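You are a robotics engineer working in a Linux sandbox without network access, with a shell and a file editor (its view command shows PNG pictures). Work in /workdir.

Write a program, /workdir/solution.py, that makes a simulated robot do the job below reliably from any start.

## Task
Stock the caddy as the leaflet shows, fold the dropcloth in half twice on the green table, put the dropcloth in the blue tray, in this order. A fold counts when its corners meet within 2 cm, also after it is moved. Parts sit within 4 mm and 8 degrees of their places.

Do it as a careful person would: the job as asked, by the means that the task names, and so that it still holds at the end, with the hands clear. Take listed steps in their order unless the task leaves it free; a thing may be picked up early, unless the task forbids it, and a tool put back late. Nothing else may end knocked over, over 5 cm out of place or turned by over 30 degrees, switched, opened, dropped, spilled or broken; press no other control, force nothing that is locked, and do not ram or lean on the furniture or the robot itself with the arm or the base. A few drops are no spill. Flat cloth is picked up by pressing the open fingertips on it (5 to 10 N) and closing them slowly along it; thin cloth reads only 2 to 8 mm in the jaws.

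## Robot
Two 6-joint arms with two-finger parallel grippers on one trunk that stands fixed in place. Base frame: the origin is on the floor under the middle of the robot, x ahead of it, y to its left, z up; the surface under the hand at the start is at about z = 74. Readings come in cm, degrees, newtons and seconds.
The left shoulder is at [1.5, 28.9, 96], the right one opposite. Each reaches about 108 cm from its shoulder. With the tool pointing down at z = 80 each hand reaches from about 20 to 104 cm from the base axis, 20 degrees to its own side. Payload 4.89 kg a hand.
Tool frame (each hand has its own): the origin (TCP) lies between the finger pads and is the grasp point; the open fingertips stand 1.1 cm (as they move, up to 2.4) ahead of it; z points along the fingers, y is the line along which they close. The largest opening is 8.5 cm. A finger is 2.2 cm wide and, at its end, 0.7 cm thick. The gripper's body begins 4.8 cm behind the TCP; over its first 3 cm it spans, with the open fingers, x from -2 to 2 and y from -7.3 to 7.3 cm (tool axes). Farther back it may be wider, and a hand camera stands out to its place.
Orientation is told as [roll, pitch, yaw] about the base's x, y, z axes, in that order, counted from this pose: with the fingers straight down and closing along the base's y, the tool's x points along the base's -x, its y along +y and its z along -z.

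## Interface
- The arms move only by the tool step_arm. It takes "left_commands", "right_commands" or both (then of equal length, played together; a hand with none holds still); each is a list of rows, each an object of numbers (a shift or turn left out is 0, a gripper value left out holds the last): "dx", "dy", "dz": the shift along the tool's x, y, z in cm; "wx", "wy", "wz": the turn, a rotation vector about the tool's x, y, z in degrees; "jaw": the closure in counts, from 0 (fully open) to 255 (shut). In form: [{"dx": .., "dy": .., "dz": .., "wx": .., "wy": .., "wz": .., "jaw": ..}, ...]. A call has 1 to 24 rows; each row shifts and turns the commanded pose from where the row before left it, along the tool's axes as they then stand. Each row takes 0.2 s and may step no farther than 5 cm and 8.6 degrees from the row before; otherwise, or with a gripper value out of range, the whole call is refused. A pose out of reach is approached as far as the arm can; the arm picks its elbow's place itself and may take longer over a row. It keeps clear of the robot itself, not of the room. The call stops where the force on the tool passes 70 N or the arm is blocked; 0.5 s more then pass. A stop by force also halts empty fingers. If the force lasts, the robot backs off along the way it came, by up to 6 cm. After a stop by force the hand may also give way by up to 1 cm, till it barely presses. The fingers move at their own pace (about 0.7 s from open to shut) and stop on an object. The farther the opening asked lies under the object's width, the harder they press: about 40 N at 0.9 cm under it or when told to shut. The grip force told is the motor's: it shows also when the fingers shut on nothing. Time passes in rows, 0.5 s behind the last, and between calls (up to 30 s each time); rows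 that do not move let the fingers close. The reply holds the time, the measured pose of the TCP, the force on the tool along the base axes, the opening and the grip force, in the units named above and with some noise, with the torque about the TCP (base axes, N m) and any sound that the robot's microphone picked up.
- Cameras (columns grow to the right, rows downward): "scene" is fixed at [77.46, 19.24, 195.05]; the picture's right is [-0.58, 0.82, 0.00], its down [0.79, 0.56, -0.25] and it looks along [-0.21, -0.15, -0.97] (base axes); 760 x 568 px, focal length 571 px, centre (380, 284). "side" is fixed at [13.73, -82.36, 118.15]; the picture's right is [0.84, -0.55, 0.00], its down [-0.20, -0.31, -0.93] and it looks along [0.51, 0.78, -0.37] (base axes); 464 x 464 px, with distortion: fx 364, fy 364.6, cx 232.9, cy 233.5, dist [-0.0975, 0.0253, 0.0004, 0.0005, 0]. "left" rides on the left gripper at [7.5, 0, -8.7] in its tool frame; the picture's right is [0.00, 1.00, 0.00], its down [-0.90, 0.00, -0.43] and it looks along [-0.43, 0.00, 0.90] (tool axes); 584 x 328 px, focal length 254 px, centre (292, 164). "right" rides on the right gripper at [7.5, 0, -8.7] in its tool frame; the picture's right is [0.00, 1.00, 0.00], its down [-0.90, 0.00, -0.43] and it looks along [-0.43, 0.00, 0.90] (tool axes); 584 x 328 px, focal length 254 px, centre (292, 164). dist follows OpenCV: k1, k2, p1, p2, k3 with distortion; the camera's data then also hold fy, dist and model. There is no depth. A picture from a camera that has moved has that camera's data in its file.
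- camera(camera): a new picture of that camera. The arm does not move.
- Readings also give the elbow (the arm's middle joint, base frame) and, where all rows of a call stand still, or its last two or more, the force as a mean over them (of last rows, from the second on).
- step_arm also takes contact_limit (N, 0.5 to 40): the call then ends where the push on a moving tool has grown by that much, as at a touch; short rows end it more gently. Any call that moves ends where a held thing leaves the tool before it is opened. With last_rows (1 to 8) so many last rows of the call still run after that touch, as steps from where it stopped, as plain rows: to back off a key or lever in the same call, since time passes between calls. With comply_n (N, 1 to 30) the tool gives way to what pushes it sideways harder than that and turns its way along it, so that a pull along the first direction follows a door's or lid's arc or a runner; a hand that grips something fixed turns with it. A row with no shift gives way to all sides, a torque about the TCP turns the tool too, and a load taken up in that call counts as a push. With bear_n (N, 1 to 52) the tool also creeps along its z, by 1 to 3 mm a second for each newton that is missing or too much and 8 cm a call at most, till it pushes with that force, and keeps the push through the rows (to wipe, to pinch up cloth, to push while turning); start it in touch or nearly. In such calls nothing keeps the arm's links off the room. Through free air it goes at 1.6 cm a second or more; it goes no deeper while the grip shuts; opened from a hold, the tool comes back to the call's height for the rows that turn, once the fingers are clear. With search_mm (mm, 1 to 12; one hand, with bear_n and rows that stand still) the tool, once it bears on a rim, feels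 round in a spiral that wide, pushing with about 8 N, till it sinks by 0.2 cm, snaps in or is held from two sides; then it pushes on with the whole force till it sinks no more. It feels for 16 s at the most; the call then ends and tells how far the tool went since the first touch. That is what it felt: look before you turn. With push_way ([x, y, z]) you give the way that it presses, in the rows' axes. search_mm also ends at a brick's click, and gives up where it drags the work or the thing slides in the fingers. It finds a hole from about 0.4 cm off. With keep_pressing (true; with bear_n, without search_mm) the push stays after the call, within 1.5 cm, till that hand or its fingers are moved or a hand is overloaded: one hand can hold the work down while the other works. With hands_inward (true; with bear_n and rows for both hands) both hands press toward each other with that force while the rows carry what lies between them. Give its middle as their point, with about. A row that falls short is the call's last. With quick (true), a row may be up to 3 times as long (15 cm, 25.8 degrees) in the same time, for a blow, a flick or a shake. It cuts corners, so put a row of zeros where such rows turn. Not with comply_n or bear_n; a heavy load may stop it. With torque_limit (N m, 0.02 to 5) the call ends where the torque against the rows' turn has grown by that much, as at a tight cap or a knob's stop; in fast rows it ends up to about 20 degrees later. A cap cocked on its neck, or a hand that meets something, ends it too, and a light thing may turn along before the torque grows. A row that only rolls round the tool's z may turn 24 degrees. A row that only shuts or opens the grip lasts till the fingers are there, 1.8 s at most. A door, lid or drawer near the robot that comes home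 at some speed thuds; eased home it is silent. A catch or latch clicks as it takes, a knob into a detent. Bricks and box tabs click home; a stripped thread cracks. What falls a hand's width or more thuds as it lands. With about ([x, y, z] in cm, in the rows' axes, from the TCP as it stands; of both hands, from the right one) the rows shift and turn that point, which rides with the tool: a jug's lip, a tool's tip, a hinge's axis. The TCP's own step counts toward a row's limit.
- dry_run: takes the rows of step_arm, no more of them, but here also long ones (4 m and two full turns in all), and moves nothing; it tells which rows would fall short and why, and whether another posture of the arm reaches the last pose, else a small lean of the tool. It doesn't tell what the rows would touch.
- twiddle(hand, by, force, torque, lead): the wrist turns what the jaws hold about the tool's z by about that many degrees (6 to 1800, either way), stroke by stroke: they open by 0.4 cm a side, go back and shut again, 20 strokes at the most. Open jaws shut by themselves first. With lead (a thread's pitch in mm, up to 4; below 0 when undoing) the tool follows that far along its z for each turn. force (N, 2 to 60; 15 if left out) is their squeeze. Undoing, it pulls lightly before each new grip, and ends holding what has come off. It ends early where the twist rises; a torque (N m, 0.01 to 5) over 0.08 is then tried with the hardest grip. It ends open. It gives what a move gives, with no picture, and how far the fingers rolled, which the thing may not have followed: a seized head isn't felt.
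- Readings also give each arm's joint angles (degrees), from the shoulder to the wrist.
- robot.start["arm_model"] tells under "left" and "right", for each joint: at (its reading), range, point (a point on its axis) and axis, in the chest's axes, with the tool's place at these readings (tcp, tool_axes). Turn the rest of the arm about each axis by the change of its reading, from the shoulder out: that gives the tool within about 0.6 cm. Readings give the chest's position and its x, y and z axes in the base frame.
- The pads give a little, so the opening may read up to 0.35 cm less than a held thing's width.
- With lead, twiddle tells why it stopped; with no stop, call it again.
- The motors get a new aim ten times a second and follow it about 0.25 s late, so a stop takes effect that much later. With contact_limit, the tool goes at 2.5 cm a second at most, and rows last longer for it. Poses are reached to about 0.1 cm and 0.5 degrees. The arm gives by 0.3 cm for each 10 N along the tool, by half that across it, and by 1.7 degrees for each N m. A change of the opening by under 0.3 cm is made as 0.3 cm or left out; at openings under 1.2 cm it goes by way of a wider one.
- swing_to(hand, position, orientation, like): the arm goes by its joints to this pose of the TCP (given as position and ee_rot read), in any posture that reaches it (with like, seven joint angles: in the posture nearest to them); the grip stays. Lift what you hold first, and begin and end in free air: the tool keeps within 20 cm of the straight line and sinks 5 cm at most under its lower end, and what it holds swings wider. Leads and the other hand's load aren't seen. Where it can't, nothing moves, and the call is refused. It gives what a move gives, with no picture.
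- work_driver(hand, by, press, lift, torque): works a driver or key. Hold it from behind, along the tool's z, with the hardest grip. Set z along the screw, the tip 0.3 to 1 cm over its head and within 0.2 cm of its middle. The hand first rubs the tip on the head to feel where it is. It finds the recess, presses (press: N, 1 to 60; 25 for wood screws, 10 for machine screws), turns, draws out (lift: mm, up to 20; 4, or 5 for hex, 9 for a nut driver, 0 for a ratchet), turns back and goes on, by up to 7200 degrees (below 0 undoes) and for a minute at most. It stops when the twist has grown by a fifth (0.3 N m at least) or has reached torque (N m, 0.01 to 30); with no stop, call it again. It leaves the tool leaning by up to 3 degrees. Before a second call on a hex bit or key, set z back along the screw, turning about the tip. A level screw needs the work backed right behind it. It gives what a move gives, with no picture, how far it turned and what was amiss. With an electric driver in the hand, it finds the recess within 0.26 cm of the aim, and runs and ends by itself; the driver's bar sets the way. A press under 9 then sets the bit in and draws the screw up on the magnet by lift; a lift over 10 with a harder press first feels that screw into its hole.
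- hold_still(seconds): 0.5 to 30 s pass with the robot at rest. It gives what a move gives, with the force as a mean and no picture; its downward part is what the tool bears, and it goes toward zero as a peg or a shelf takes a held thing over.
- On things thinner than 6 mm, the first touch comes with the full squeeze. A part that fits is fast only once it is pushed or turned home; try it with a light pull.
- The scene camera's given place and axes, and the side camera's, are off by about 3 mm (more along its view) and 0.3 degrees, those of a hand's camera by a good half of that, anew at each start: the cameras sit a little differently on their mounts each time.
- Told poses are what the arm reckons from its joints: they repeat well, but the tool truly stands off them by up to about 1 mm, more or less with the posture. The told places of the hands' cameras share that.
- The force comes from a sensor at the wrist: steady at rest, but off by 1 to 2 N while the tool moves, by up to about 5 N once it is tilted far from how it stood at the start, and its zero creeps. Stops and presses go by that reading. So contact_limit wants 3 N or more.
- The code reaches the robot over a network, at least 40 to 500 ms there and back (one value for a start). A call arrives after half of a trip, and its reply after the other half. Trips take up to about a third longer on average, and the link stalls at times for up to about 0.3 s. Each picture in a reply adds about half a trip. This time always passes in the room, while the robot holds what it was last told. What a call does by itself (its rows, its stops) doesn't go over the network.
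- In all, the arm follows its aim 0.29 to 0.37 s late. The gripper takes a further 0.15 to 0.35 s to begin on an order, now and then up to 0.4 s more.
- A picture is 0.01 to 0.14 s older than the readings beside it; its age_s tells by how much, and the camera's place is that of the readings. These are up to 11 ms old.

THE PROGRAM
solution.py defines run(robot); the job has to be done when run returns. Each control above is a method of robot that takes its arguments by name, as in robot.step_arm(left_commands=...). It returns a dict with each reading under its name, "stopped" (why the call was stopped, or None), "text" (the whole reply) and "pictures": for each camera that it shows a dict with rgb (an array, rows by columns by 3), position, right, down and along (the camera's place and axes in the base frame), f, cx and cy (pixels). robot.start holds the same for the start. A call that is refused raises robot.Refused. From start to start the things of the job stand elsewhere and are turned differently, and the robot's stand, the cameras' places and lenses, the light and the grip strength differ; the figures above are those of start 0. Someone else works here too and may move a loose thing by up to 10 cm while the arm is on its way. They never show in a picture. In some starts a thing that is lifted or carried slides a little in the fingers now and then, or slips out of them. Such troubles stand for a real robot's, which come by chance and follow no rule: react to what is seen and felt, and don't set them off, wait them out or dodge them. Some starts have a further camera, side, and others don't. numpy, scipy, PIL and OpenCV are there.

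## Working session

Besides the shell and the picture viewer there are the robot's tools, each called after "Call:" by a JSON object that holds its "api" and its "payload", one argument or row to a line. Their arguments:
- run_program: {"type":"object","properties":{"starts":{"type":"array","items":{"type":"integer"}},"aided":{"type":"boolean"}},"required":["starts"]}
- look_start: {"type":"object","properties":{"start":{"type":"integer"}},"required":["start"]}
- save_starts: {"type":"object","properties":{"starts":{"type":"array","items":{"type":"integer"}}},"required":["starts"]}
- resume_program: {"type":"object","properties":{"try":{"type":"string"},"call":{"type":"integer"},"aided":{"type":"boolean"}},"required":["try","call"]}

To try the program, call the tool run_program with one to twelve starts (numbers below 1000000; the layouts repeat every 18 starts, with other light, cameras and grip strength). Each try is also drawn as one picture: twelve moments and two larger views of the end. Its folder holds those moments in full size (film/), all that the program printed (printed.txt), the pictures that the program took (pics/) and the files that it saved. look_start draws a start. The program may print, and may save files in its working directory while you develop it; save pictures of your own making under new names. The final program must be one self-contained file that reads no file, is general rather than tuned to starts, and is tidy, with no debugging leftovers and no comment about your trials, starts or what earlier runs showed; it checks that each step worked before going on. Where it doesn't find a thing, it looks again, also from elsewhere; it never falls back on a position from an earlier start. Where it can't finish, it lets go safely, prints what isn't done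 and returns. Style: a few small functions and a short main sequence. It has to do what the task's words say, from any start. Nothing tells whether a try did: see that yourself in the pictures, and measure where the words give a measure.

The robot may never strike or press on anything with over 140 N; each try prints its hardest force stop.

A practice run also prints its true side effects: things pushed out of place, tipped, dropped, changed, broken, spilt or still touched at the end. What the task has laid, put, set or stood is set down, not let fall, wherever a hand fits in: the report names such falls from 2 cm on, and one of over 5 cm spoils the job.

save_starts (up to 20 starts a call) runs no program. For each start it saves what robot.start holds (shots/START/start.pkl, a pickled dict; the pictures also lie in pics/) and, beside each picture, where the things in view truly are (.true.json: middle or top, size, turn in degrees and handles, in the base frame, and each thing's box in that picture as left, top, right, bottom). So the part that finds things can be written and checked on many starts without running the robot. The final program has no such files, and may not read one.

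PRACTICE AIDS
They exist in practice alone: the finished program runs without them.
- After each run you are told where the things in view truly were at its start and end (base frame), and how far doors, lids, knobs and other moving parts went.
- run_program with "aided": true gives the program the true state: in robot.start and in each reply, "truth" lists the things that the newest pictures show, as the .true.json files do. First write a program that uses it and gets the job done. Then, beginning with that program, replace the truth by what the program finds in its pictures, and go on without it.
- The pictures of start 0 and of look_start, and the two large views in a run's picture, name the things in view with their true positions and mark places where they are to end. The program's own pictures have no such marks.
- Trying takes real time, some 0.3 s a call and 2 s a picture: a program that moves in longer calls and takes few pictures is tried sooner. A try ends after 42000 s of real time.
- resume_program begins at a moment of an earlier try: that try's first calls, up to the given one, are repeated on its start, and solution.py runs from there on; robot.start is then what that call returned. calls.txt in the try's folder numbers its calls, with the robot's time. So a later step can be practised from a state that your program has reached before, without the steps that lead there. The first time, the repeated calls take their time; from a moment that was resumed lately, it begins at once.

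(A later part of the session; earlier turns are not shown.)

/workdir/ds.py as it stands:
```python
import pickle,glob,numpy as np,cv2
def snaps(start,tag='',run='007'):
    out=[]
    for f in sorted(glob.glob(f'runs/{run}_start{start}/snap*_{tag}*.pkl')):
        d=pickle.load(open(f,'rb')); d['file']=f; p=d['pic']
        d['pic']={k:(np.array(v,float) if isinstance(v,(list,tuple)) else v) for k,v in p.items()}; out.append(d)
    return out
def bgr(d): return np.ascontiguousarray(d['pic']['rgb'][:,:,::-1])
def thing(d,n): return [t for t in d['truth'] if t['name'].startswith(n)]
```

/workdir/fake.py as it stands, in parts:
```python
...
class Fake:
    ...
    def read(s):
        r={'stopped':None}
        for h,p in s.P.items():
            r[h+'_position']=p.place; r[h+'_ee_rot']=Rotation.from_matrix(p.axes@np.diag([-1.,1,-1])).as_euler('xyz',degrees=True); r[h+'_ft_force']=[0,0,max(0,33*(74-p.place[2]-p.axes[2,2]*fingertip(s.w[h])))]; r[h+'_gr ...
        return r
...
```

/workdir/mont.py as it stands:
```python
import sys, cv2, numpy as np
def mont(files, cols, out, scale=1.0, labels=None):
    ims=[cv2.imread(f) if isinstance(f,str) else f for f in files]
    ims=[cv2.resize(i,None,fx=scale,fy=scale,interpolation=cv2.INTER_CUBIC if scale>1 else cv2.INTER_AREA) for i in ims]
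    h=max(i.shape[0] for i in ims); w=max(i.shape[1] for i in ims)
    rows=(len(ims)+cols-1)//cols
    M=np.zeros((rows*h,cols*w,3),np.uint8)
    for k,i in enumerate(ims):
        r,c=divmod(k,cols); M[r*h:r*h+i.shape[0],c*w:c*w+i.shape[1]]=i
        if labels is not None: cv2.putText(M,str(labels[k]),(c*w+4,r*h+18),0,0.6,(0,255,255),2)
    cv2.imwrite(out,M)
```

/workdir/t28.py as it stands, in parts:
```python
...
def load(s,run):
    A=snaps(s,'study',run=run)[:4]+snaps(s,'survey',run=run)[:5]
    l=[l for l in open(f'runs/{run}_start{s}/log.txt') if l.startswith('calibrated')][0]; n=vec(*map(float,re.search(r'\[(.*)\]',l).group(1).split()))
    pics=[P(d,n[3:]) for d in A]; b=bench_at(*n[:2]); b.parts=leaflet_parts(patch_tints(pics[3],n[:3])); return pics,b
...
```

```bash
cd /workdir; cat t45.py | head -30; for s in 026_start109 026_start117 027_start133 027_start126 027_start132 027_start137 027_start142 027_start143; do echo == $s; grep -n -A22 "STATE 1 True" runs/$s/log.txt | grep -E "play|PINCH|take_hold|press_on|snap" | head -16 | sed -E 's/ t [0-9.]+ [0-9]+//' | cut -c1-150; done 2>&1 | head -120
```

```text
exec(open('dv.py').read())
import sys
# usage: ncols zoom run:snap ...  full frames
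ims=[]; z=float(sys.argv[2])
for a in sys.argv[3:]:
    run,ns=a.split(':')
    for n in ns.split(','):
        f=glob.glob(f'runs/{run}*/snap{int(n):03d}*.pkl')[0]; d=pickle.load(open(f,'rb')); im=bgr(d); p=P(d)
        im=(255*(im/255)**0.75).astype(np.uint8); im=cv2.resize(im,None,fx=z,fy=z,interpolation=cv2.INTER_AREA if z<1 else cv2.INTER_CUBIC)
        for t in thing(d,'dropcloth'):
            for u,v in p.pixels(np.array(t['own_corners'])): cv2.circle(im,(int(u*z),int(v*z)),3,(255,0,255),1)
        cv2.putText(im,'%s %s %s %s w%.2f'%(run[-3:],n,d['tag'],d['hand'][0],d['w']),(4,14),0,0.5,(255,255,255)); ims.append(im)
n=int(sys.argv[1])
while len(ims)%n: ims.append(ims[0]*0)
cv2.imwrite('v/a.png',np.vstack([np.hstack(ims[i:i+n]) for i in range(0,len(ims),n)]))
== 026_start109
403-  > take_hold l 12 [68.98, 18.15, 77.68] [0.1, -0.1, -0.5] F [-0.4, -0.9, 0.5] w 5.0 0.0 
404-  > take_hold r 12 [47.81, 18.27, 77.73] [0.0, 0.1, -0.5] F [0.2, 0.1, 0.4] w 4.97 0.0 
405-  snap 69 peek l
406-  snap 70 peek r
409-  > take_hold l 5 [69.03, 18.15, 76.31] [0.1, -0.1, -0.5] F [-0.8, -0.5, 4.5] w 5.0 0.0 
410-  > take_hold r 5 [47.81, 18.28, 76.35] [0.0, 0.1, -0.5] F [-0.3, -0.8, 3.8] w 5.0 0.5 
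411-  > play l 3 [69.04, 18.15, 76.3] [0.0, -0.1, -0.5] F [-1.3, -0.2, 5.6] w 5.0 0.8 
412-  > play r 3 [47.81, 18.29, 76.32] [0.0, 0.1, -0.5] F [-0.8, -1.2, 5.7] w 5.0 1.1 
413-  > play l 3 [69.04, 18.14, 76.29] [0.0, -0.1, -0.5] F [-2.1, -0.2, 7.6] w 5.04 1.1 
414-  > play r 3 [47.81, 18.31, 76.31] [0.0, 0.1, -0.5] F [-1.1, -1.4, 8.0] w 5.04 1.9 
415-  > play l 12 [69.06, 18.12, 76.61] [0.0, -0.1, -0.6] F [-0.9, -2.1, 6.5] w 0.56 4.8 
416-  > play r 12 [47.81, 18.32, 76.66] [0.0, -0.1, -0.5] F [-1.0, -1.1, 8.2] w 0.59 5.8 
417-  > take_hold l 3 [69.06, 18.13, 78.75] [0.0, 0.0, -0.5] F [-0.1, -0.6, -0.6] w 0.56 4.1 
418-  > take_hold r 3 [47.81, 18.29, 78.79] [0.0, -0.1, -0.5] F [0.0, -0.7, -0.9] w 0.59 5.7 
419-  snap 71 peek l
420-  snap 72 peek r
== 026_start117
394-  > take_hold l 13 [64.16, 1.31, 77.71] [-0.1, 0.0, 0.4] F [1.0, -0.6, 0.3] w 5.03 0.1 
395-  > take_hold r 13 [42.41, 1.18, 77.64] [-0.1, 0.0, 0.4] F [-0.2, -0.2, 0.1] w 5.03 0.0 
396-  snap 70 peek l
397-  snap 71 peek r
400-  > take_hold l 5 [64.16, 1.28, 76.3] [-0.1, 0.0, 0.4] F [0.0, -0.3, 2.2] w 5.03 0.6 
401-  > take_hold r 5 [42.44, 1.16, 76.35] [0.0, 0.0, 0.4] F [-1.5, -1.2, 5.9] w 5.07 0.6 
402-  > play l 3 [64.17, 1.28, 76.28] [-0.1, 0.0, 0.4] F [-0.7, 0.5, 6.1] w 5.07 0.7 
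403-  > play r 3 [42.44, 1.16, 76.34] [0.0, 0.0, 0.4] F [-1.4, -1.1, 6.1] w 5.07 0.4 
404-  > play l 12 [64.22, 1.28, 76.62] [0.0, -0.2, 0.4] F [-1.6, 0.7, 5.4] w 0.51 6.8 
405-  > play r 12 [42.44, 1.2, 76.7] [0.1, -0.1, 0.5] F [0.2, -0.1, 6.8] w 0.62 14.5 
406-  > take_hold l 3 [64.18, 1.28, 78.83] [-0.1, -0.2, 0.4] F [-0.5, -1.5, -0.8] w 0.51 7.3 
407-  > take_hold r 3 [42.41, 1.16, 78.88] [0.0, 0.0, 0.5] F [-0.4, -0.1, -0.6] w 0.62 13.9 
408-  snap 72 peek l
409-  snap 73 peek r
411-PINCH ((l [64.21  1.24] 0.32 0.51 7.30) (r [42.51  1.11] 0.32 0.62 13.90)) 
414-  snap 74 peek l
== 027_start133
605-  > press_on l 12 [61.08, 6.44, 77.64] [0.1, -0.2, -1.2] F [0.1, -0.2, -0.3] w 5.04 0.1 
606-  > press_on r 12 [39.37, 6.88, 77.56] [-0.4, -0.1, -1.7] F [1.1, 0.1, 0.5] w 5.04 0.1 
607-  snap 96 peek l
608-  snap 97 peek r
611-  > press_on l 5 [61.08, 6.42, 76.25] [0.1, -0.3, -1.2] F [0.2, -0.2, 2.1] w 5.04 0.4 
612-  > press_on r 5 [39.39, 6.86, 76.33] [-0.2, -0.1, -1.7] F [0.1, 1.4, 6.5] w 5.04 0.9 
613-  > play l 3 [61.09, 6.42, 76.23] [0.1, -0.3, -1.2] F [0.1, 0.3, 4.4] w 5.04 0.7 
614-  > play r 3 [39.39, 6.9, 76.32] [-0.2, -0.1, -1.7] F [-0.4, -0.4, 7.6] w 5.08 1.1 
615-  > play l 3 [61.09, 6.41, 76.22] [0.0, -0.3, -1.3] F [-0.6, 0.4, 6.9] w 5.08 1.2 
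616-  > play r 3 [39.39, 6.9, 76.32] [-0.2, -0.1, -1.7] F [-0.5, -0.4, 7.5] w 5.08 1.3 
617-  > play l 12 [61.1, 6.41, 76.54] [0.1, -0.3, -1.3] F [-1.0, -1.1, 6.3] w 0.36 41.9 
618-  > play r 12 [39.44, 6.91, 76.66] [-0.4, -0.4, -1.7] F [0.8, 1.4, 8.2] w 0.36 4.9 
619-  > take_hold l 3 [61.03, 6.41, 78.73] [0.1, -0.2, -1.3] F [-0.4, -0.5, -0.3] w 0.36 41.8 
620-  > take_hold r 3 [39.33, 6.84, 78.79] [-0.5, -0.2, -1.7] F [0.5, 0.5, -0.5] w 0.23 41.7 
621-  snap 98 peek l
622-  snap 99 peek r
== 027_start126
567-  > press_on l 13 [61.35, 9.89, 77.68] [-0.1, 0.0, -0.3] F [0.2, 0.4, 1.1] w 5.05 0.0 
568-  > press_on r 13 [40.1, 10.22, 77.67] [0.2, 0.1, -0.5] F [-1.6, 0.3, -1.2] w 5.05 0.0 
569-  snap 87 peek l
570-  snap 88 peek r
573-  > press_on l 5 [61.33, 9.88, 76.28] [-0.1, 0.0, -0.3] F [-0.3, 0.5, 2.8] w 5.05 0.3 
574-  > press_on r 5 [40.07, 10.23, 76.37] [0.2, 0.0, -0.5] F [-2.3, -0.1, 2.6] w 5.05 0.0 
575-  > play l 3 [61.34, 9.87, 76.26] [-0.1, 0.0, -0.3] F [-1.1, 0.6, 6.0] w 5.05 0.5 
576-  > play r 3 [40.07, 10.24, 76.36] [0.1, 0.0, -0.5] F [-2.2, -0.6, 3.5] w 5.05 0.4 
577-  > play l 3 [61.34, 9.87, 76.25] [-0.1, 0.0, -0.3] F [-1.7, 1.3, 8.1] w 5.05 1.0 
578-  > play r 3 [40.07, 10.24, 76.34] [0.1, 0.0, -0.5] F [-2.6, -1.0, 5.8] w 5.08 0.4 
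579-  > play l 12 [61.36, 9.83, 76.58] [-0.2, -0.1, -0.3] F [-1.4, 0.7, 7.4] w 0.59 7.9 
580-  > play r 12 [40.09, 10.23, 76.65] [0.2, 0.1, -0.5] F [0.2, -1.3, 5.9] w 0.73 12.1 
581-  > take_hold l 3 [61.32, 9.83, 78.74] [-0.2, 0.0, -0.3] F [-0.2, -0.2, 0.1] w 0.59 8.1 
582-  > take_hold r 3 [40.07, 10.2, 78.86] [0.2, 0.2, -0.5] F [-1.6, 0.2, -2.2] w 0.73 12.1 
583-  snap 89 peek l
584-  snap 90 peek r
== 027_start132
431-  > press_on l 13 [69.05, 7.09, 77.62] [0.1, 0.2, 0.2] F [-0.2, -0.3, 0.3] w 5.04 0.0 
432-  > press_on r 13 [47.68, 6.98, 77.69] [0.0, 0.0, 0.2] F [0.3, -0.2, 1.1] w 5.04 0.1 
433-  snap 71 peek l
434-  snap 72 peek r
437-  > press_on l 5 [69.12, 7.06, 76.36] [0.1, 0.1, 0.2] F [-1.6, 0.3, 4.4] w 5.08 0.4 
438-  > press_on r 5 [47.71, 7.01, 76.33] [0.0, -0.1, 0.2] F [-0.8, -0.9, 4.4] w 5.08 0.2 
439-  > play l 3 [69.12, 7.05, 76.35] [0.1, 0.1, 0.2] F [-2.2, 0.5, 6.3] w 5.08 1.0 
440-  > play r 3 [47.71, 7.01, 76.31] [0.0, -0.1, 0.2] F [-1.5, -1.1, 6.7] w 5.08 0.9 
441-  > play l 12 [69.1, 7.04, 76.67] [0.1, 0.2, 0.1] F [-2.2, 0.8, 6.3] w 0.6 3.5 
442-  > play r 12 [47.74, 7.04, 76.63] [0.2, -0.1, 0.2] F [1.1, -1.5, 6.5] w 0.24 28.5 
443-  > take_hold l 3 [69.04, 7.03, 78.83] [0.1, 0.3, 0.1] F [-0.7, -0.1, -0.5] w 0.56 3.5 
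444-  > take_hold r 3 [47.66, 6.95, 78.84] [0.1, 0.0, 0.2] F [0.3, -0.7, -0.2] w 0.24 28.6 
445-  snap 73 peek l
446-  snap 74 peek r
448-PINCH ((l [69.05  7.12] 0.32 0.56 3.50) (r [47.61  7.  ] 0.32 0.24 28.60)) False 
451-  snap 75 peek l
== 027_start137
592-  > press_on l 13 [61.34, 7.66, 77.74] [0.2, -0.2, -0.2] F [0.2, 0.1, 0.2] w 5.04 0.2 
593-  > press_on r 13 [40.09, 7.71, 77.73] [-0.4, 0.0, -0.4] F [0.0, -0.4, -0.1] w 5.04 0.0 
594-  snap 85 peek l
595-  snap 86 peek r
598-  > press_on l 5 [61.37, 7.63, 76.33] [0.2, -0.2, -0.2] F [0.4, 0.0, 2.5] w 5.04 0.2 
599-  > press_on r 5 [40.1, 7.71, 76.39] [-0.3, 0.0, -0.3] F [-0.6, -1.4, 3.6] w 5.04 0.6 
600-  > play l 3 [61.37, 7.63, 76.32] [0.2, -0.2, -0.2] F [0.1, 0.4, 4.7] w 5.04 0.4 
601-  > play r 3 [40.1, 7.73, 76.36] [-0.2, 0.0, -0.3] F [-1.3, -1.6, 6.1] w 5.09 1.0 
602-  > play l 3 [61.37, 7.63, 76.3] [0.2, -0.2, -0.2] F [-0.6, 0.6, 6.6] w 5.09 1.0 
603-  > play r 3 [40.1, 7.73, 76.36] [-0.2, 0.0, -0.3] F [-1.1, -1.5, 6.2] w 5.09 1.7 
604-  > play l 12 [61.4, 7.62, 76.64] [0.1, -0.3, -0.4] F [-0.6, 0.6, 7.1] w 0.36 39.6 
605-  > play r 12 [40.13, 7.79, 76.68] [0.0, -0.2, -0.3] F [-0.3, 0.7, 6.9] w 0.24 40.3 
606-  > take_hold l 3 [61.31, 7.67, 78.77] [0.1, -0.3, -0.4] F [-0.3, 0.0, -0.7] w 0.36 39.6 
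607-  > take_hold r 3 [40.11, 7.66, 78.87] [-0.2, -0.1, -0.3] F [-0.2, -0.4, -0.6] w 0.24 39.2 
608-  snap 87 peek l
609-  snap 88 peek r
== 027_start142
671-  > press_on l 13 [61.4, 3.03, 77.78] [0.0, 0.1, 0.5] F [0.1, -0.6, -0.1] w 5.04 0.0 
672-  > press_on r 13 [40.04, 2.72, 77.65] [0.0, -0.1, 0.7] F [0.5, 0.8, 0.0] w 5.04 0.2 
673-  snap 103 peek l
674-  snap 104 peek r
677-  > press_on l 5 [61.39, 3.04, 76.31] [0.0, 0.1, 0.5] F [0.5, -0.2, 0.9] w 5.04 0.5 
678-  > press_on r 5 [40.03, 2.73, 76.39] [0.0, -0.1, 0.7] F [-0.3, -0.1, 5.5] w 5.04 0.9 
679-  > play l 3 [61.39, 3.04, 76.28] [0.0, 0.0, 0.5] F [-0.2, 0.4, 3.7] w 5.04 0.8 
680-  > play r 3 [40.03, 2.74, 76.37] [0.0, -0.1, 0.7] F [-1.0, -0.6, 7.3] w 5.09 1.6 
681-  > play l 3 [61.4, 3.03, 76.27] [0.0, 0.0, 0.5] F [-0.8, 0.9, 6.2] w 5.04 0.3 
682-  > play r 3 [40.04, 2.72, 76.36] [0.1, -0.1, 0.7] F [-2.1, 0.3, 9.4] w 5.09 1.7 
683-  > play l 12 [61.44, 3.02, 76.6] [-0.1, -0.3, 0.5] F [0.5, -0.7, 6.1] w 0.24 43.9 
684-  > play r 12 [40.06, 2.73, 76.68] [-0.1, -0.3, 0.7] F [0.2, 0.9, 9.4] w 0.24 43.5 
685-  > take_hold l 3 [61.38, 3.11, 78.72] [0.0, -0.2, 0.5] F [-0.4, 0.3, -0.2] w 0.24 43.8 
686-  > take_hold r 3 [40.04, 2.67, 78.82] [-0.2, -0.2, 0.7] F [0.7, 1.0, -0.9] w 0.24 43.6 
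687-  snap 105 peek l
688-  snap 106 peek r
== 027_start143
```

```bash
cd /workdir; python3 t45.py 4 0.8 026_start117:71,73,74 027_start133:99 027_start132:72,74,75,73 027_start137:86,88,89,87 027_start142:104,106,107,105; for s in 026_start109 026_start117 027_start133 027_start126 027_start132 027_start137 027_start142 027_start143 027_start134 027_start138; do echo == $s; grep -A34 "STATE 1 True" runs/$s/log.txt | grep -E "^CLOTH (over|pinched|hung)|^PINCH" | head -4| cut -c1-125; done
```

```text
== 026_start109
CLOTH over ((45.70 0.10 74.20) (45.80 0.80 74.10) (45.90 35.80 74.10) (45.80 35.90 74.30)) 0.51 75.00 sides [ 0.71 35.    0.2
CLOTH pinched ((45.60 2.40 74.20) (45.90 2.90 74.10) (45.90 33.90 74.10) (45.70 34.00 74.30)) 0.45 78.10 sides [ 0.59 31.    
PINCH ((l [69.09 18.11] -0.39 0.56 4.10) (r [47.77 18.25] -0.39 0.59 5.70)) 
CLOTH hung ((34.10 -4.40 78.00) (33.30 -3.90 77.80) (33.00 -4.10 77.50) (32.40 -4.50 78.00)) 0.05 95.70 sides [0.96 0.47 0.88
== 026_start117
CLOTH over ((40.70 -16.70 74.20) (40.70 -16.40 74.10) (40.60 19.00 74.10) (40.80 18.90 75.00)) 0.51 75.00 sides [ 0.32 35.4  
CLOTH pinched ((40.60 -14.50 74.20) (40.70 -14.30 74.10) (40.60 16.90 74.10) (40.80 16.80 75.00)) 0.45 78.20 sides [ 0.24 31.
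PINCH ((l [64.21  1.24] 0.32 0.51 7.30) (r [42.51  1.11] 0.32 0.62 13.90)) 
CLOTH hung ((29.10 -19.80 78.20) (28.30 -19.50 77.80) (27.90 -19.40 77.50) (26.50 -19.60 78.40)) 0.05 95.80 sides [0.94 0.51 
== 027_start133
CLOTH over ((38.20 24.70 74.10) (37.80 24.70 74.30) (38.00 -10.50 75.80) (37.80 -10.30 74.10)) 0.51 75.80 sides [ 0.45 35.23 
CLOTH pinched ((37.80 22.10 74.10) (37.40 22.10 74.30) (37.70 -8.40 75.00) (37.80 -8.40 74.10)) 0.45 78.20 sides [ 0.45 30.51
PINCH ((l [61.05  6.32] -1.34 0.36 41.80) (r [39.29  6.83] -1.34 0.23 41.70)) False 
CLOTH hung ((19.30 -14.40 78.10) (18.50 -14.40 78.40) (21.60 -14.10 79.00) (19.60 -14.00 78.90)) 0.06 95.80 sides [0.85 3.17 
== 027_start126
CLOTH over ((38.00 28.00 74.10) (38.20 27.40 74.80) (38.60 -7.70 75.80) (38.50 -7.00 75.60)) 0.51 75.80 sides [ 0.94 35.12  0
CLOTH pinched ((38.20 26.20 74.10) (38.40 25.60 74.80) (38.20 -5.30 75.60) (38.20 -5.10 75.40)) 0.45 78.20 sides [ 0.94 30.91
PINCH ((l [61.43  9.86] -0.63 0.59 8.10) (r [40.12 10.1 ] -0.63 0.73 12.10)) False 
CLOTH hung ((22.40 -9.70 77.40) (21.10 -9.30 78.40) (24.30 -9.50 78.60) (24.40 -9.20 78.00)) 0.05 95.80 sides [1.69 3.21 0.68
== 027_start132
CLOTH over ((45.50 24.50 74.10) (45.60 24.50 74.80) (45.80 -10.70 74.30) (45.70 -10.90 74.10)) 0.51 75.10 sides [ 0.71 35.2  
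CLOTH pinched ((46.10 23.50 74.30) (45.70 22.30 74.60) (45.70 -8.70 74.30) (46.10 -9.80 74.10)) 0.47 78.10 sides [ 1.3  31.  
PINCH ((l [69.05  7.12] 0.32 0.56 3.50) (r [47.61  7.  ] 0.32 0.24 28.60)) False 
CLOTH hung ((25.90 4.60 69.70) (31.10 -14.40 78.60) (31.90 -14.30 78.20) (35.60 3.60 67.50)) 0.11 95.70 sides [21.62  0.9  21
== 027_start137
CLOTH over ((38.10 -10.20 74.10) (38.20 -9.50 74.30) (38.30 25.60 74.70) (38.20 25.10 74.20)) 0.51 74.80 sides [ 0.73 35.1   
CLOTH pinched ((38.70 -9.10 74.10) (38.50 -7.60 74.30) (38.40 23.30 75.10) (38.80 24.10 74.50)) 0.46 78.20 sides [ 1.53 30.91
PINCH ((l [61.4   7.65] -0.12 0.36 39.60) (r [40.   7.7] -0.12 0.24 39.20)) False 
CLOTH hung ((23.40 6.50 67.20) (22.90 -13.30 78.30) (21.10 -14.60 78.40) (19.50 -0.10 69.40)) 0.12 95.90 sides [22.7   2.22 1
== 027_start142
CLOTH over ((38.40 -14.80 74.30) (38.10 -14.80 74.10) (38.50 20.40 74.10) (38.30 20.10 74.90)) 0.51 75.00 sides [ 0.36 35.2  
CLOTH pinched ((38.80 -12.80 74.30) (38.90 -13.80 74.20) (39.10 19.40 74.10) (38.40 18.10 74.90)) 0.47 78.10 sides [ 1.01 33.
PINCH ((l [61.4   2.98] 0.54 0.24 43.80) (r [39.97  2.77] 0.54 0.24 43.60)) False 
CLOTH hung ((22.60 -18.80 78.60) (23.10 -0.70 67.70) (25.00 2.00 67.60) (21.40 -18.60 78.50)) 0.10 95.90 sides [21.13  3.3  2
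== 027_start143
CLOTH over ((38.40 25.00 74.10) (38.20 25.60 74.30) (38.10 -9.80 74.40) (38.60 -10.40 74.10)) 0.51 75.40 sides [ 0.66 35.4   
CLOTH pinched ((39.00 24.20 74.10) (38.10 23.30 74.20) (38.30 -8.20 74.30) (38.90 -9.10 74.10)) 0.47 78.20 sides [ 1.28 31.5 
PINCH ((l [61.58  7.81] 0.07 0.56 2.80) (r [40.2   7.79] 0.07 0.24 26.90)) False 
CLOTH hung ((19.30 11.10 66.40) (22.90 -14.40 78.20) (23.00 -14.60 78.10) (25.00 5.90 65.90)) 0.10 95.80 sides [28.33  0.24 2
== 027_start134
CLOTH over ((41.10 -10.40 74.30) (40.80 -11.40 74.10) (40.70 23.80 74.10) (40.70 24.60 74.20)) 0.51 74.80 sides [ 1.06 35.2  
CLOTH pinched ((41.20 -8.60 74.40) (41.20 -10.30 74.10) (41.30 23.00 74.10) (40.80 22.40 74.10)) 0.47 78.20 sides [ 1.73 33.3
PINCH ((l [64.13  6.7 ] -0.31 0.56 6.90) (r [42.39  6.82] -0.31 0.24 40.70)) False 
CLOTH hung ((29.70 -13.80 78.70) (34.10 0.80 68.30) (31.70 5.40 67.80) (29.60 -13.70 78.50)) 0.11 95.80 sides [18.46  5.21 21
== 027_start138
CLOTH over ((45.70 10.30 74.10) (46.20 11.00 74.10) (46.00 -24.50 74.30) (45.90 -25.30 74.10)) 0.51 74.80 sides [ 0.86 35.5  
CLOTH pinched ((46.20 9.40 74.10) (46.10 8.90 74.20) (46.00 -22.50 74.20) (46.40 -24.20 74.10)) 0.46 78.10 sides [ 0.52 31.4 
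PINCH ((l [69.26 -6.63] 0.38 0.56 4.80) (r [47.65 -6.77] 0.38 0.25 31.40)) False 
CLOTH hung ((28.50 -9.90 66.30) (32.50 -29.20 78.30) (33.30 -29.20 78.30) (37.80 -10.30 67.50)) 0.13 95.80 sides [23.08  0.8 
```

View /workdir/v/a.png

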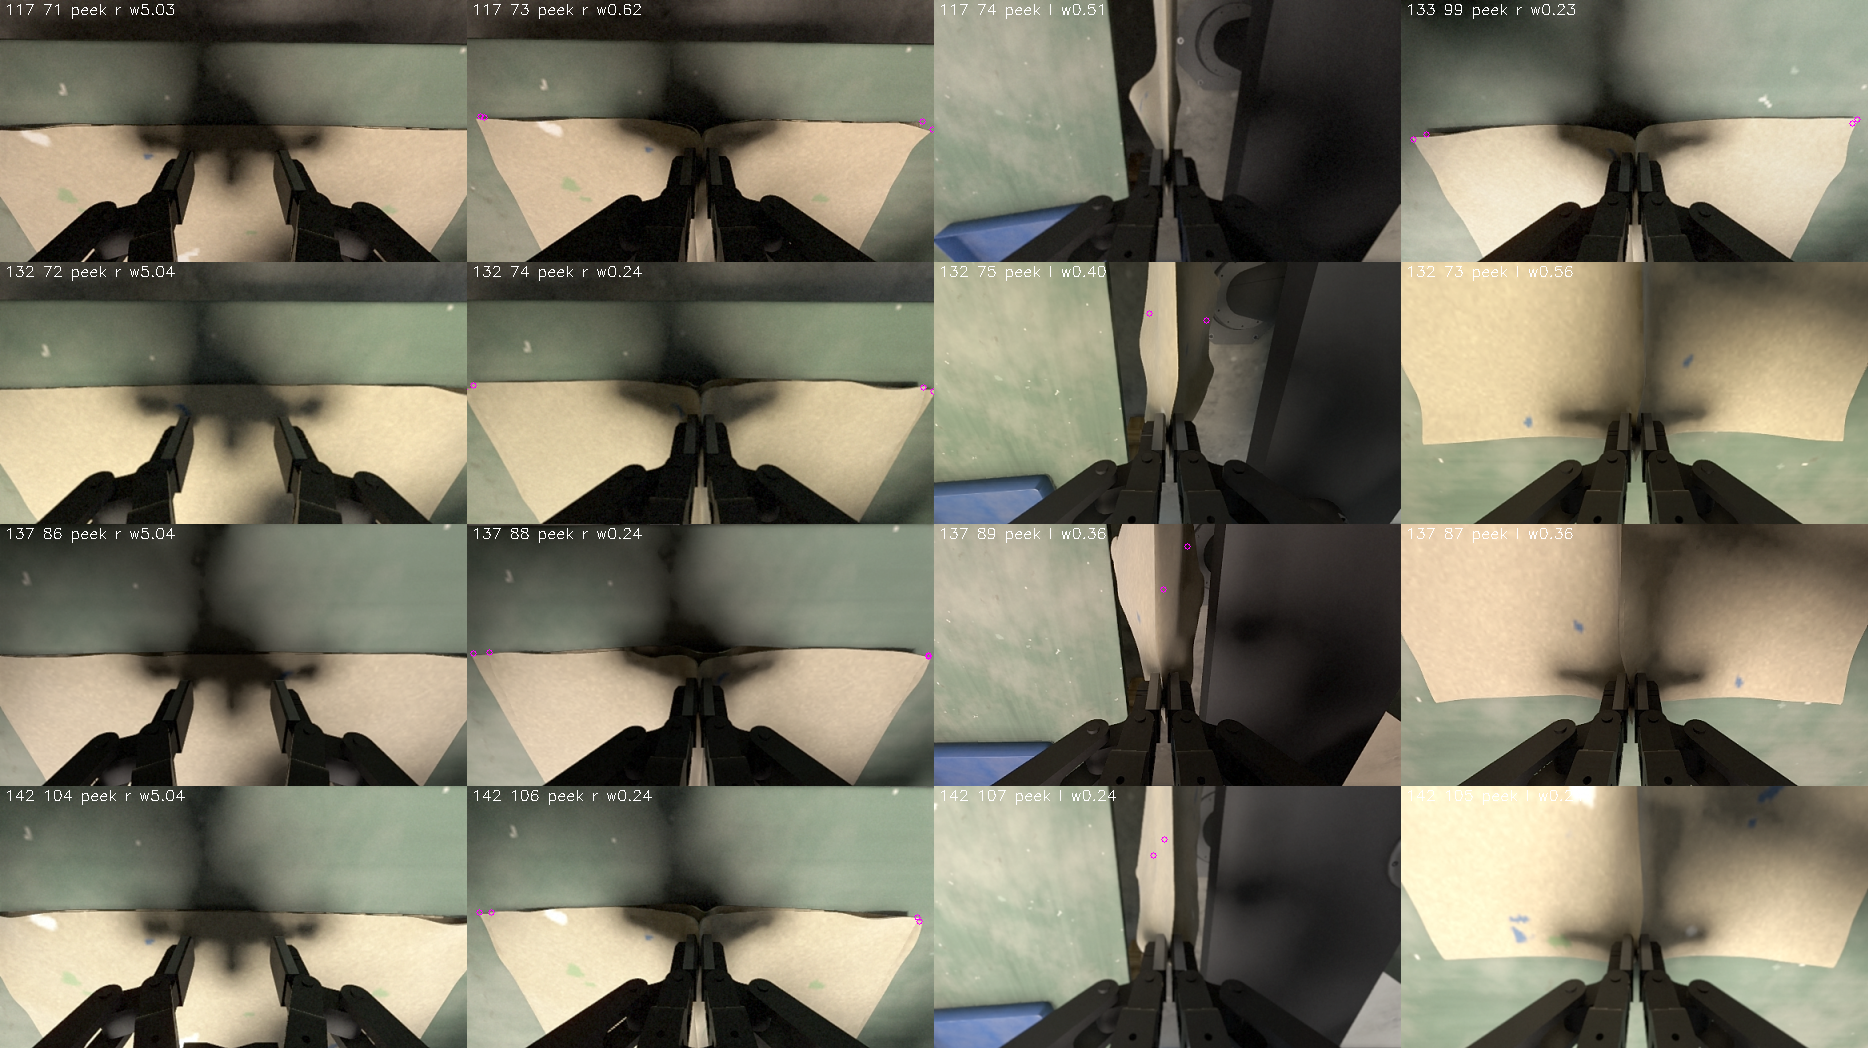

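```bash
cd /workdir; cat > t60.py <<'E'
exec(open('dv.py').read())
import sys
ims=[]
for a in sys.argv[2:]:
    run,ns=a.split(':')
    for n in ns.split(','):
        f=glob.glob(f'runs/{run}*/snap{int(n):03d}*.pkl')[0]; d=pickle.load(open(f,'rb')); im=bgr(d)[120:250,192:392]
        im=(255*(im/255)**0.45).astype(np.uint8); im=cv2.resize(im,None,fx=2.4,fy=2.4,interpolation=cv2.INTER_CUBIC)
        cv2.putText(im,'%s %s %s w%.2f'%(run[-3:],n,d['hand'][0],d['w']),(4,14),0,0.5,(255,255,255)); ims.append(im)
n=int(sys.argv[1])
while len(ims)%n: ims.append(ims[0]*0)
cv2.imwrite('v/a.png',np.vstack([np.hstack(ims[i:i+n]) for i in range(0,len(ims),n)]))
E
python3 t60.py 4 026_start117:71,73 026_start109:70,72 027_start133:97,99 027_start126:88,90 027_start132:72,74 027_start137:86,88 027_start142:104,106 027_start132:66,67; grep -n "snap 6[4-9]" runs/027_start132/log.txt
```

```text
393:  snap 64 peek l
394:  snap 65 peek r
405:  snap 66 peek l
406:  snap 67 peek r
411:  snap 68 peek l
423:  snap 69 look_down l
```

View /workdir/v/a.png

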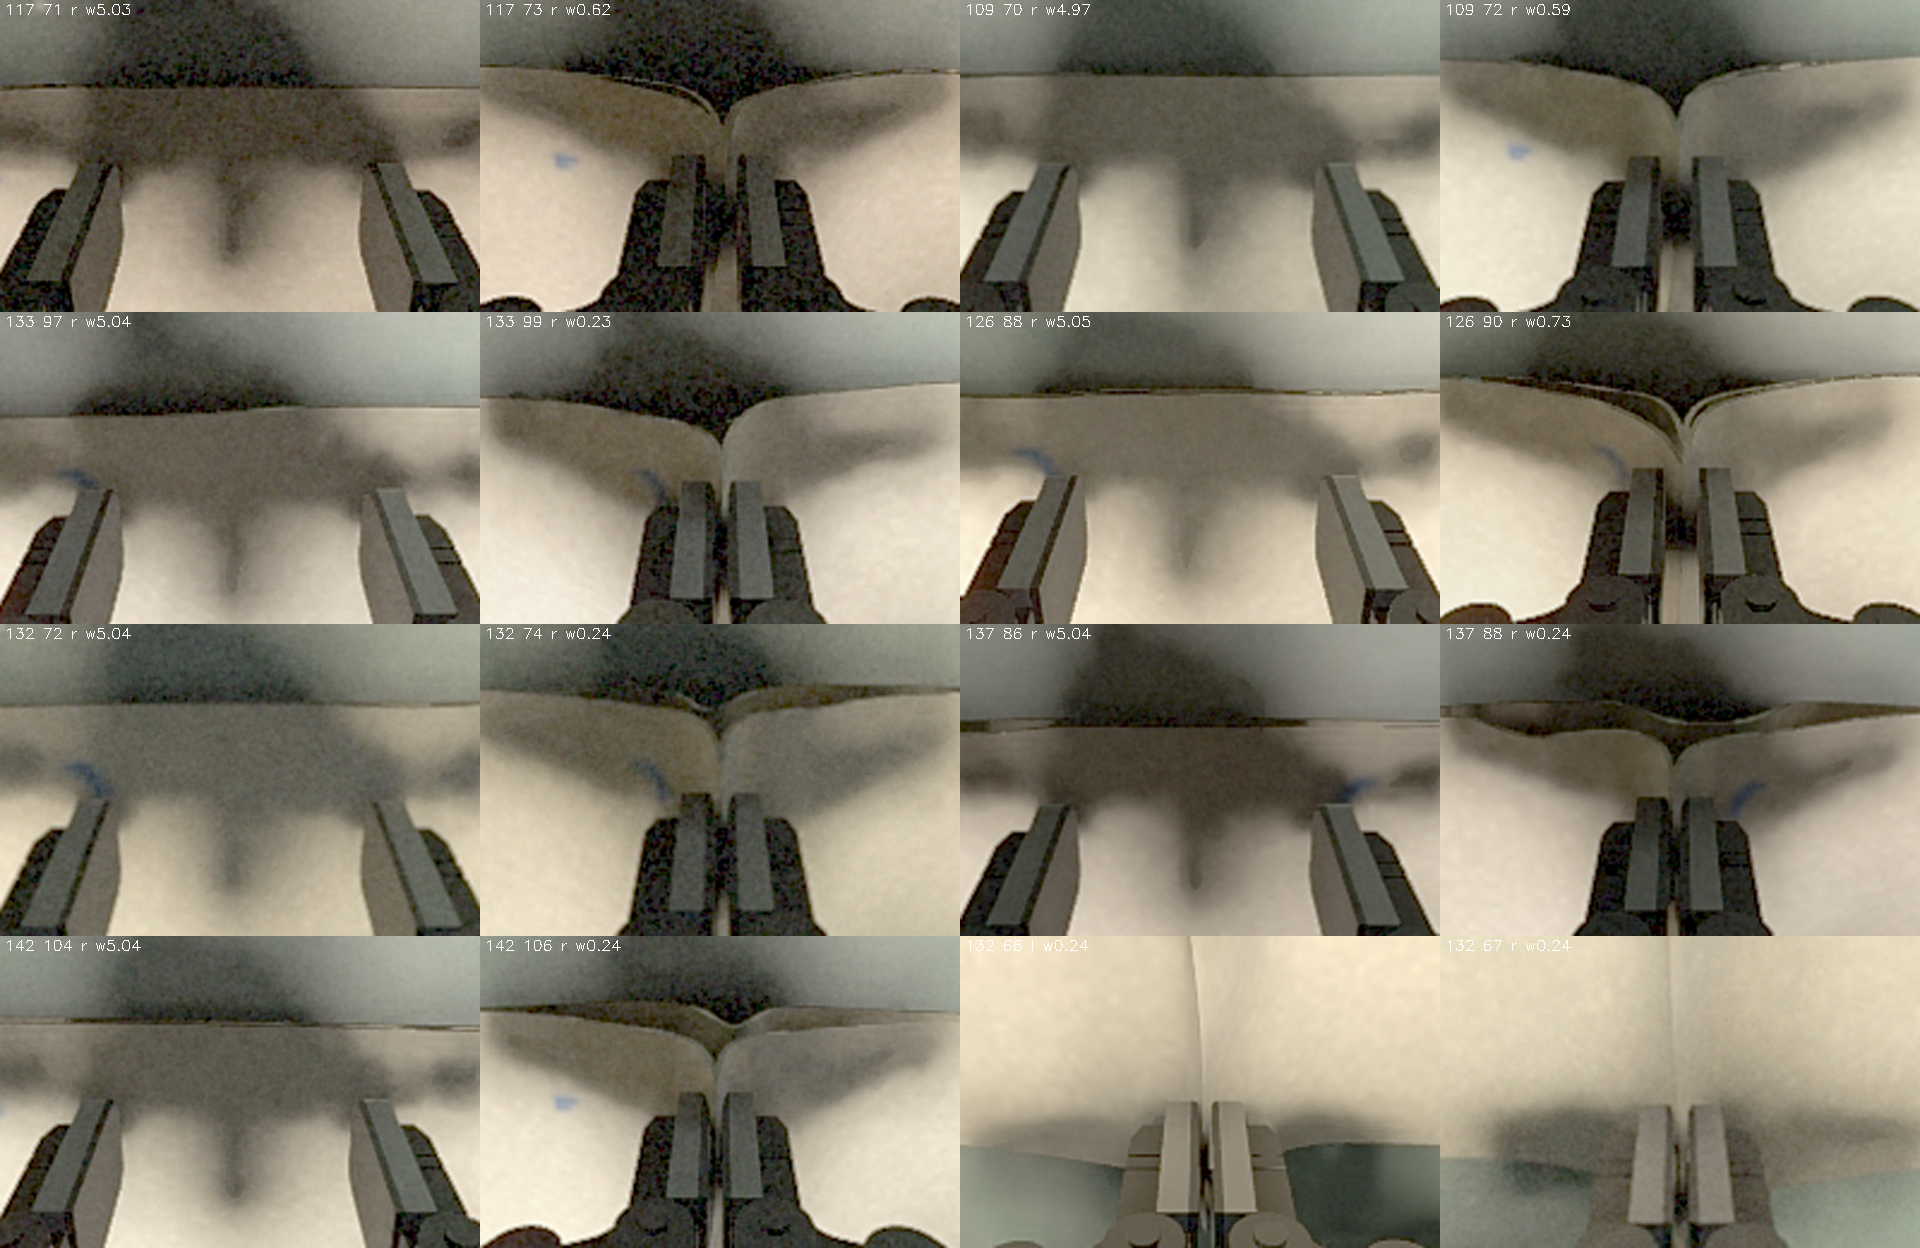

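```bash
cd /workdir; for s in 126 128 130 131 132 133 134 137 138 142 143; do echo == $s; grep -h -E "^SKIM|^STATE" -A0 runs/027_start$s/log.txt | grep -v '^--' | tr '\n' ' ' | sed 's/STATE/\nSTATE/g' | grep SKIM | cut -c1-200; done; python3 t52.py 027 126 128 130 131 132 133 | cut -c1-130
```

```text
== 126
STATE 0 False  SKIM 0.70 ((0.33 8.40)) 
STATE 2 False ERR2 1.42 SKIM 0.70 ((0.26 6.00)) 
STATE 0 False  SKIM 0.70 ((0.33 40.60)) 
== 128
STATE 0 False  SKIM 0.70 ((0.24 22.80)) 
STATE 0 False  SKIM 0.70 ((0.12 23.10)) 
STATE 0 False  SKIM 0.70 ((0.00 19.00)) SKIM 0.55 ((0.00 18.60)) SKIM 0.40 ((0.00 18.30)) SKIM 0.25 ((0.00 18.70)) SKIM 0 ((0.68 2.70)) 
== 130
STATE 0 False  SKIM 0.70 ((0.00 27.30)) SKIM 0.55 ((0.00 27.60)) SKIM 0.40 ((0.00 28.00)) SKIM 0.25 ((0.00 28.10)) SKIM 0 ((0.00 27.90)) 
STATE 1 False ERR1 2.41 SKIM 0.70 ((0.00 27.30)) SKIM 0.55 ((0.00 24.80)) SKIM 0.40 ((0.13 35.00)) 
== 131
STATE 1 False ERR1 2.79 SKIM 0.70 ((0.46 2.90)) 
== 132
STATE 2 False ERR2 26.93 SKIM 0.70 ((0.56 3.80)) 
STATE 2 False ERR2 28.94 SKIM 0.70 ((0.00 23.20)) SKIM 0.55 ((0.28 3.00)) 
== 133
STATE 2 True ERR2 1.14 SKIM 0.70 ((0.23 41.80)) 
== 134
STATE 1 False ERR1 3.54 SKIM 0.70 ((0.19 40.30)) 
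STATE 2 False ERR2 24.76 SKIM 0.70 ((0.32 40.70)) 
STATE 0 False  SKIM 0.70 ((0.51 7.40)) 
== 137
STATE 2 False ERR2 28.08 SKIM 0.70 ((0.55 7.20)) 
STATE 0 False  SKIM 0.70 ((0.48 4.70)) 
== 138
STATE 2 False ERR2 24.33 SKIM 0.70 ((0.00 23.90)) SKIM 0.55 ((0.25 30.80)) 
== 142
STATE 1 False ERR1 3.73 SKIM 0.70 ((0.24 43.50)) 
STATE 2 False ERR2 26.21 SKIM 0.70 ((0.00 35.10)) SKIM 0.55 ((0.00 31.40)) SKIM 0.40 ((0.24 43.50)) 
== 143
STATE 2 False ERR2 24.78 SKIM 0.70 ((0.00 21.90)) SKIM 0.55 ((0.00 21.80)) SKIM 0.40 ((0.32 26.70)) 
== 126
 open 0.18
STATE 0 False l c3(3.9,next 9) yaw  48 w0.26 open 0.29
r c1(4.3,next 12) yaw -38 w0.53 taut 45.88/3.30 t#51 z[15, 41, 17, 35] rel l open 0.54
l c0(4.6,next 11) yaw -91 w0.13 !dropcloth: the cloth has slipped out of the  rel r open 0.19
STATE 0 False l c3(1.6,next 5) yaw  44 w0.33 open 0.34
r c2(3.6,next 4) yaw -43 w0.53 taut 44.96/3.60 t#58 z[25, 41, 14, 32] rel l open 0.57
l c2(4.2,next 25) yaw -33 w0.23 taut 28.89/2.65 t#61 z[5, 48, 49, 4] rel r open 0.79
r c3(4.2,next 25) yaw  63 w0.20 taut 44.03/2.60 t#64 z[11, 14, 42, 41] rel l open 0.72
l c0(4.3,next 24) yaw  -4 w0.23 taut 30.82/2.30 t#67 z[48, 4, 3, 49] rel r open 0.89
 rel l open 0.91
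STATE 0 True l c0(19.0,next 25) yaw 106 w0.23 rel lr open 0.51
STATE 1 True ERR1 0.94 l c3(28.5,next 29) yaw  -1 w0.59 rel lr open 0.25
STATE 2 False ERR2 1.42 l c2(26.5,next 27) yaw -44 w0.23 open 0.17
 !dropcloth: there is no room to handle it rel l open 0.20
STATE 0 False l c2(6.9,next 10) yaw -45 w0.33 open 0.22

== 128
 open 0.17
STATE 0 False l c3(4.2,next 8) yaw  34 w1.20 open 0.38
r c1(4.0,next 15) yaw -59 w0.24 taut 50.65/2.85 t#51 z[14, 41, 20, 35] rel l open 0.63
l c0(4.1,next 20) yaw-103 w0.00 rel l !dropcloth: the fingers did not get a clean h open 0.64
l c0(4.4,next 20) yaw-107 w0.24 !dropcloth: a pose is out of reach rel lr open 0.41
STATE 0 False l c3(3.9,next 5) yaw  48 w0.24 open 0.37
r c2(8.3,next 14) yaw -19 w0.24 taut 43.59/4.40 t#60 z[25, 19, 42, 30] rel l open 0.45
 open 0.30
l c0(4.2,next 6) yaw  89 w0.24 taut 50.02/2.95 t#65 z[41, 22, 42, 18] rel r open 0.37
r c3(3.8,next 21) yaw  55 w0.32 taut 24.12/2.35 t#68 z[49, 11, 4, 49] rel l open 0.65
l c2(4.0,next 25) yaw -45 w0.24 !dropcloth: a pose is out of reach rel lr open 0.38
STATE 0 False l c2(3.7,next 12) yaw -57 w0.12 !dropcloth: stopped in row 2 (left hand): the open 0.18
STATE 0 False  !dropcloth: stopped in row 5 (left hand): the open 0.19
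STATE 0 False  !dropcloth: stopped in row 4 (left hand): the open 0.19
STATE 0 False  !dropcloth: stopped in row 5 (left hand): the open 0.19
STATE 0 False l c3(4.4,next 9) yaw-128 w0.20 open 0.44

== 130
 !sanding block: stopped in row 8 (right hand) !roller sleeve: it was not found !roller sleeve: it was not found !roller sleeve: i
STATE 0 False l c3(9.3,next 10) yaw -62 w0.36 open 0.28
r c1(1.8,next 4) yaw -85 w0.20 taut 35.84/3.10 t#77 z[49, 51, 37, 48] rel l open 0.34
l c2(3.5,next 15) yaw -61 w0.24 taut 33.55/2.75 t#80 z[49, 51, 50, 36] rel r open 0.36
r c3(7.7,next 13) yaw 127 w0.20 taut 33.91/3.65 t#83 z[20, 40, 49, 10] rel l open 0.70
 open 0.21
l c3(2.5,next 7) yaw  58 w0.24 taut 41.31/2.50 t#88 z[35, 46, 50, 49] rel r open 0.26
 open 0.43
r c2(4.5,next 18) yaw -16 w0.20 taut 43.39/2.75 t#93 z[13, 13, 40, 41] rel l open 0.78
l c1(3.3,next 25) yaw  13 w0.24 taut 29.68/1.65 t#96 z[4, 48, 50, 4] rel r open 0.90
 rel l open 0.92
STATE 0 False l c0(4.8,next 32) yaw  40 w0.00 rel l !dropcloth: the fingers did not get a clean h open 0.92
STATE 0 True l c1(18.6,next 26) yaw  87 w0.24 rel lr open 0.48
STATE 1 False ERR1 2.41 l c1(2.0,next 4) yaw  47 w0.13 !dropcloth: the cloth has slipped out of the 
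== 131
 !sample pot: the fingers did not get hold of  open 0.17
STATE 0 False l c3(4.4,next 6) yaw  82 w1.22 open 0.30
r c1(4.4,next 15) yaw -81 w0.27 taut 46.07/3.75 t#59 z[18, 40, 19, 33] rel l open 0.54
l c0(4.3,next 5) yaw -90 w0.19 taut 36.66/2.85 t#62 z[48, 48, 22, 21] rel r open 0.81
r c3(4.6,next 23) yaw  -2 w0.23 taut 29.59/2.70 t#65 z[48, 3, 4, 49] rel l open 0.91
 rel r open 0.94
STATE 0 True l c0(24.2,next 25) yaw  95 w0.23 rel lr open 0.51
STATE 1 False ERR1 2.79 l c1(20.7,next 23) yaw -35 w0.42 open 0.24
r c2(4.5,next 5) yaw -62 w0.27 taut 35.05/2.75 t#85 z[38, 38, 48, 49] rel l open 0.28
l c0(6.5,next 11) yaw -53 w0.46 taut 19.82/2.05 t#88 z[26, 18, 48, 52] rel r open 0.43
r c1(19.6,next 23) yaw   7 w0.23 taut 29.29/2.50 t#91 z[23, 32, 28, 33] rel l open 0.41
l c0(4.1,next 14) yaw -35 w0.23 taut 27.27/2.70 t#94 z[48, 33, 14, 21] rel r open 0.59
 open 0.32
r c2(4.3,next 10) yaw -72 w0.23 taut 53.91/2.75 t#99 z[40, 18, 40, 19] rel l open 0.46
l c1(3.6,next 20) yaw -45 w0.23 taut 27.78/1.75 t#102 z[4, 48, 48, 11] rel r open 0.63

== 132
 open 0.17
STATE 0 False l c3(4.6,next 8) yaw -20 w1.04 open 0.32
r c1(3.6,next 14) yaw -58 w0.24 taut 50.09/3.15 t#51 z[15, 41, 20, 36] rel l open 0.54
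l c0(4.4,next 10) yaw -97 w0.20 taut 42.81/2.60 t#54 z[40, 41, 14, 12] rel r open 0.84
r c3(4.1,next 24) yaw   3 w0.24 taut 29.86/2.00 t#57 z[48, 3, 4, 49] rel l open 0.89
 rel r open 0.91
STATE 0 True l c0(21.3,next 25) yaw  91 w0.24 rel lr open 0.51
STATE 1 True ERR1 0.71 l c1(29.2,next 29) yaw   0 w0.56 rel lr open 0.35
STATE 2 False ERR2 26.93 l c0(4.5,next 6) yaw  46 w0.20 open 0.26
r c2(4.0,next 7) yaw -62 w0.24 taut 54.31/2.35 t#80 z[40, 18, 41, 17] rel l open 0.51
l c1(3.8,next 17) yaw -50 w0.24 taut 28.82/2.10 t#83 z[4, 48, 49, 4] rel r open 0.87
 rel l open 0.88
STATE 0 True l c1(19.1,next 25) yaw  93 w0.24 rel lr open 0.51
STATE 1 True ERR1 0.46 l c2(29.0,next 29) yaw  -0 w0.52 rel lr open 0.37
STATE 2 False ERR2 28.94 l c2(4.3,next 4) yaw  41 w0.28 open 0.40
r c3(3.7,next 16) yaw -82 w0.24 taut 55.00/2.50 t#106 z[31, 42, 16, 41] rel l open 0.58
l c2(4.1,next 25) yaw-111 w0.24 taut 42.36/2.80 t#109 z[13, 13, 40, 41] rel r open 0.76

== 133
 !sample pot: it was not found open 0.16
STATE 0 False l c3(4.4,next 7) yaw -25 w1.20 open 0.35
r c1(3.9,next 22) yaw -54 w0.33 taut 45.34/2.70 t#57 z[19, 38, 18, 39] rel l open 0.51
 open 0.34
l c3(3.9,next 20) yaw  90 w0.29 taut 45.01/3.30 t#62 z[30, 38, 15, 41] rel r open 0.56
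r c2(3.8,next 24) yaw 102 w0.20 taut 42.47/3.75 t#65 z[42, 13, 42, 41] rel l open 0.52
l c1(3.9,next 24) yaw -14 w0.23 taut 29.38/2.00 t#68 z[4, 49, 50, 6] rel r open 0.87
 open 0.43
r c3(3.9,next 16) yaw -81 w0.23 taut 54.37/2.35 t#73 z[24, 42, 19, 41] rel l open 0.51
l c0(4.0,next 22) yaw -36 w0.23 taut 28.66/2.45 t#76 z[49, 4, 6, 49] rel r open 0.91
 rel l open 0.93
STATE 0 True l c0(19.2,next 25) yaw  90 w0.23 rel lr open 0.51
STATE 1 True ERR1 1.72 l c2(28.5,next 29) yaw  -1 w0.36 rel lr open 0.26
STATE 2 True ERR2 1.14 l c2(20.0,next 20) yaw -91 w0.40 rel l open 0.26
l c2(4.5,next 5) yaw-122 w0.23 open 0.38
r c3(3.8,next 8) yaw -65 w0.29 taut 54.87/3.30 t#113 z[18, 40, 22, 41] rel l open 0.53
l c0(4.0,next 15) yaw -49 w0.23 taut 28.89/1.75 t#116 z[49, 4, 5, 49] rel r open 0.88
 rel l open 0.89
STATE 0 True l c0(19.4,next 25) yaw  97 w0.23 rel lr open 0.51
STATE 1 True ERR1 1.47 l c3(28.6,next 29) yaw  -0 w0.56 rel lr open 0.34
STATE 2 False ERR2 23.23 
```

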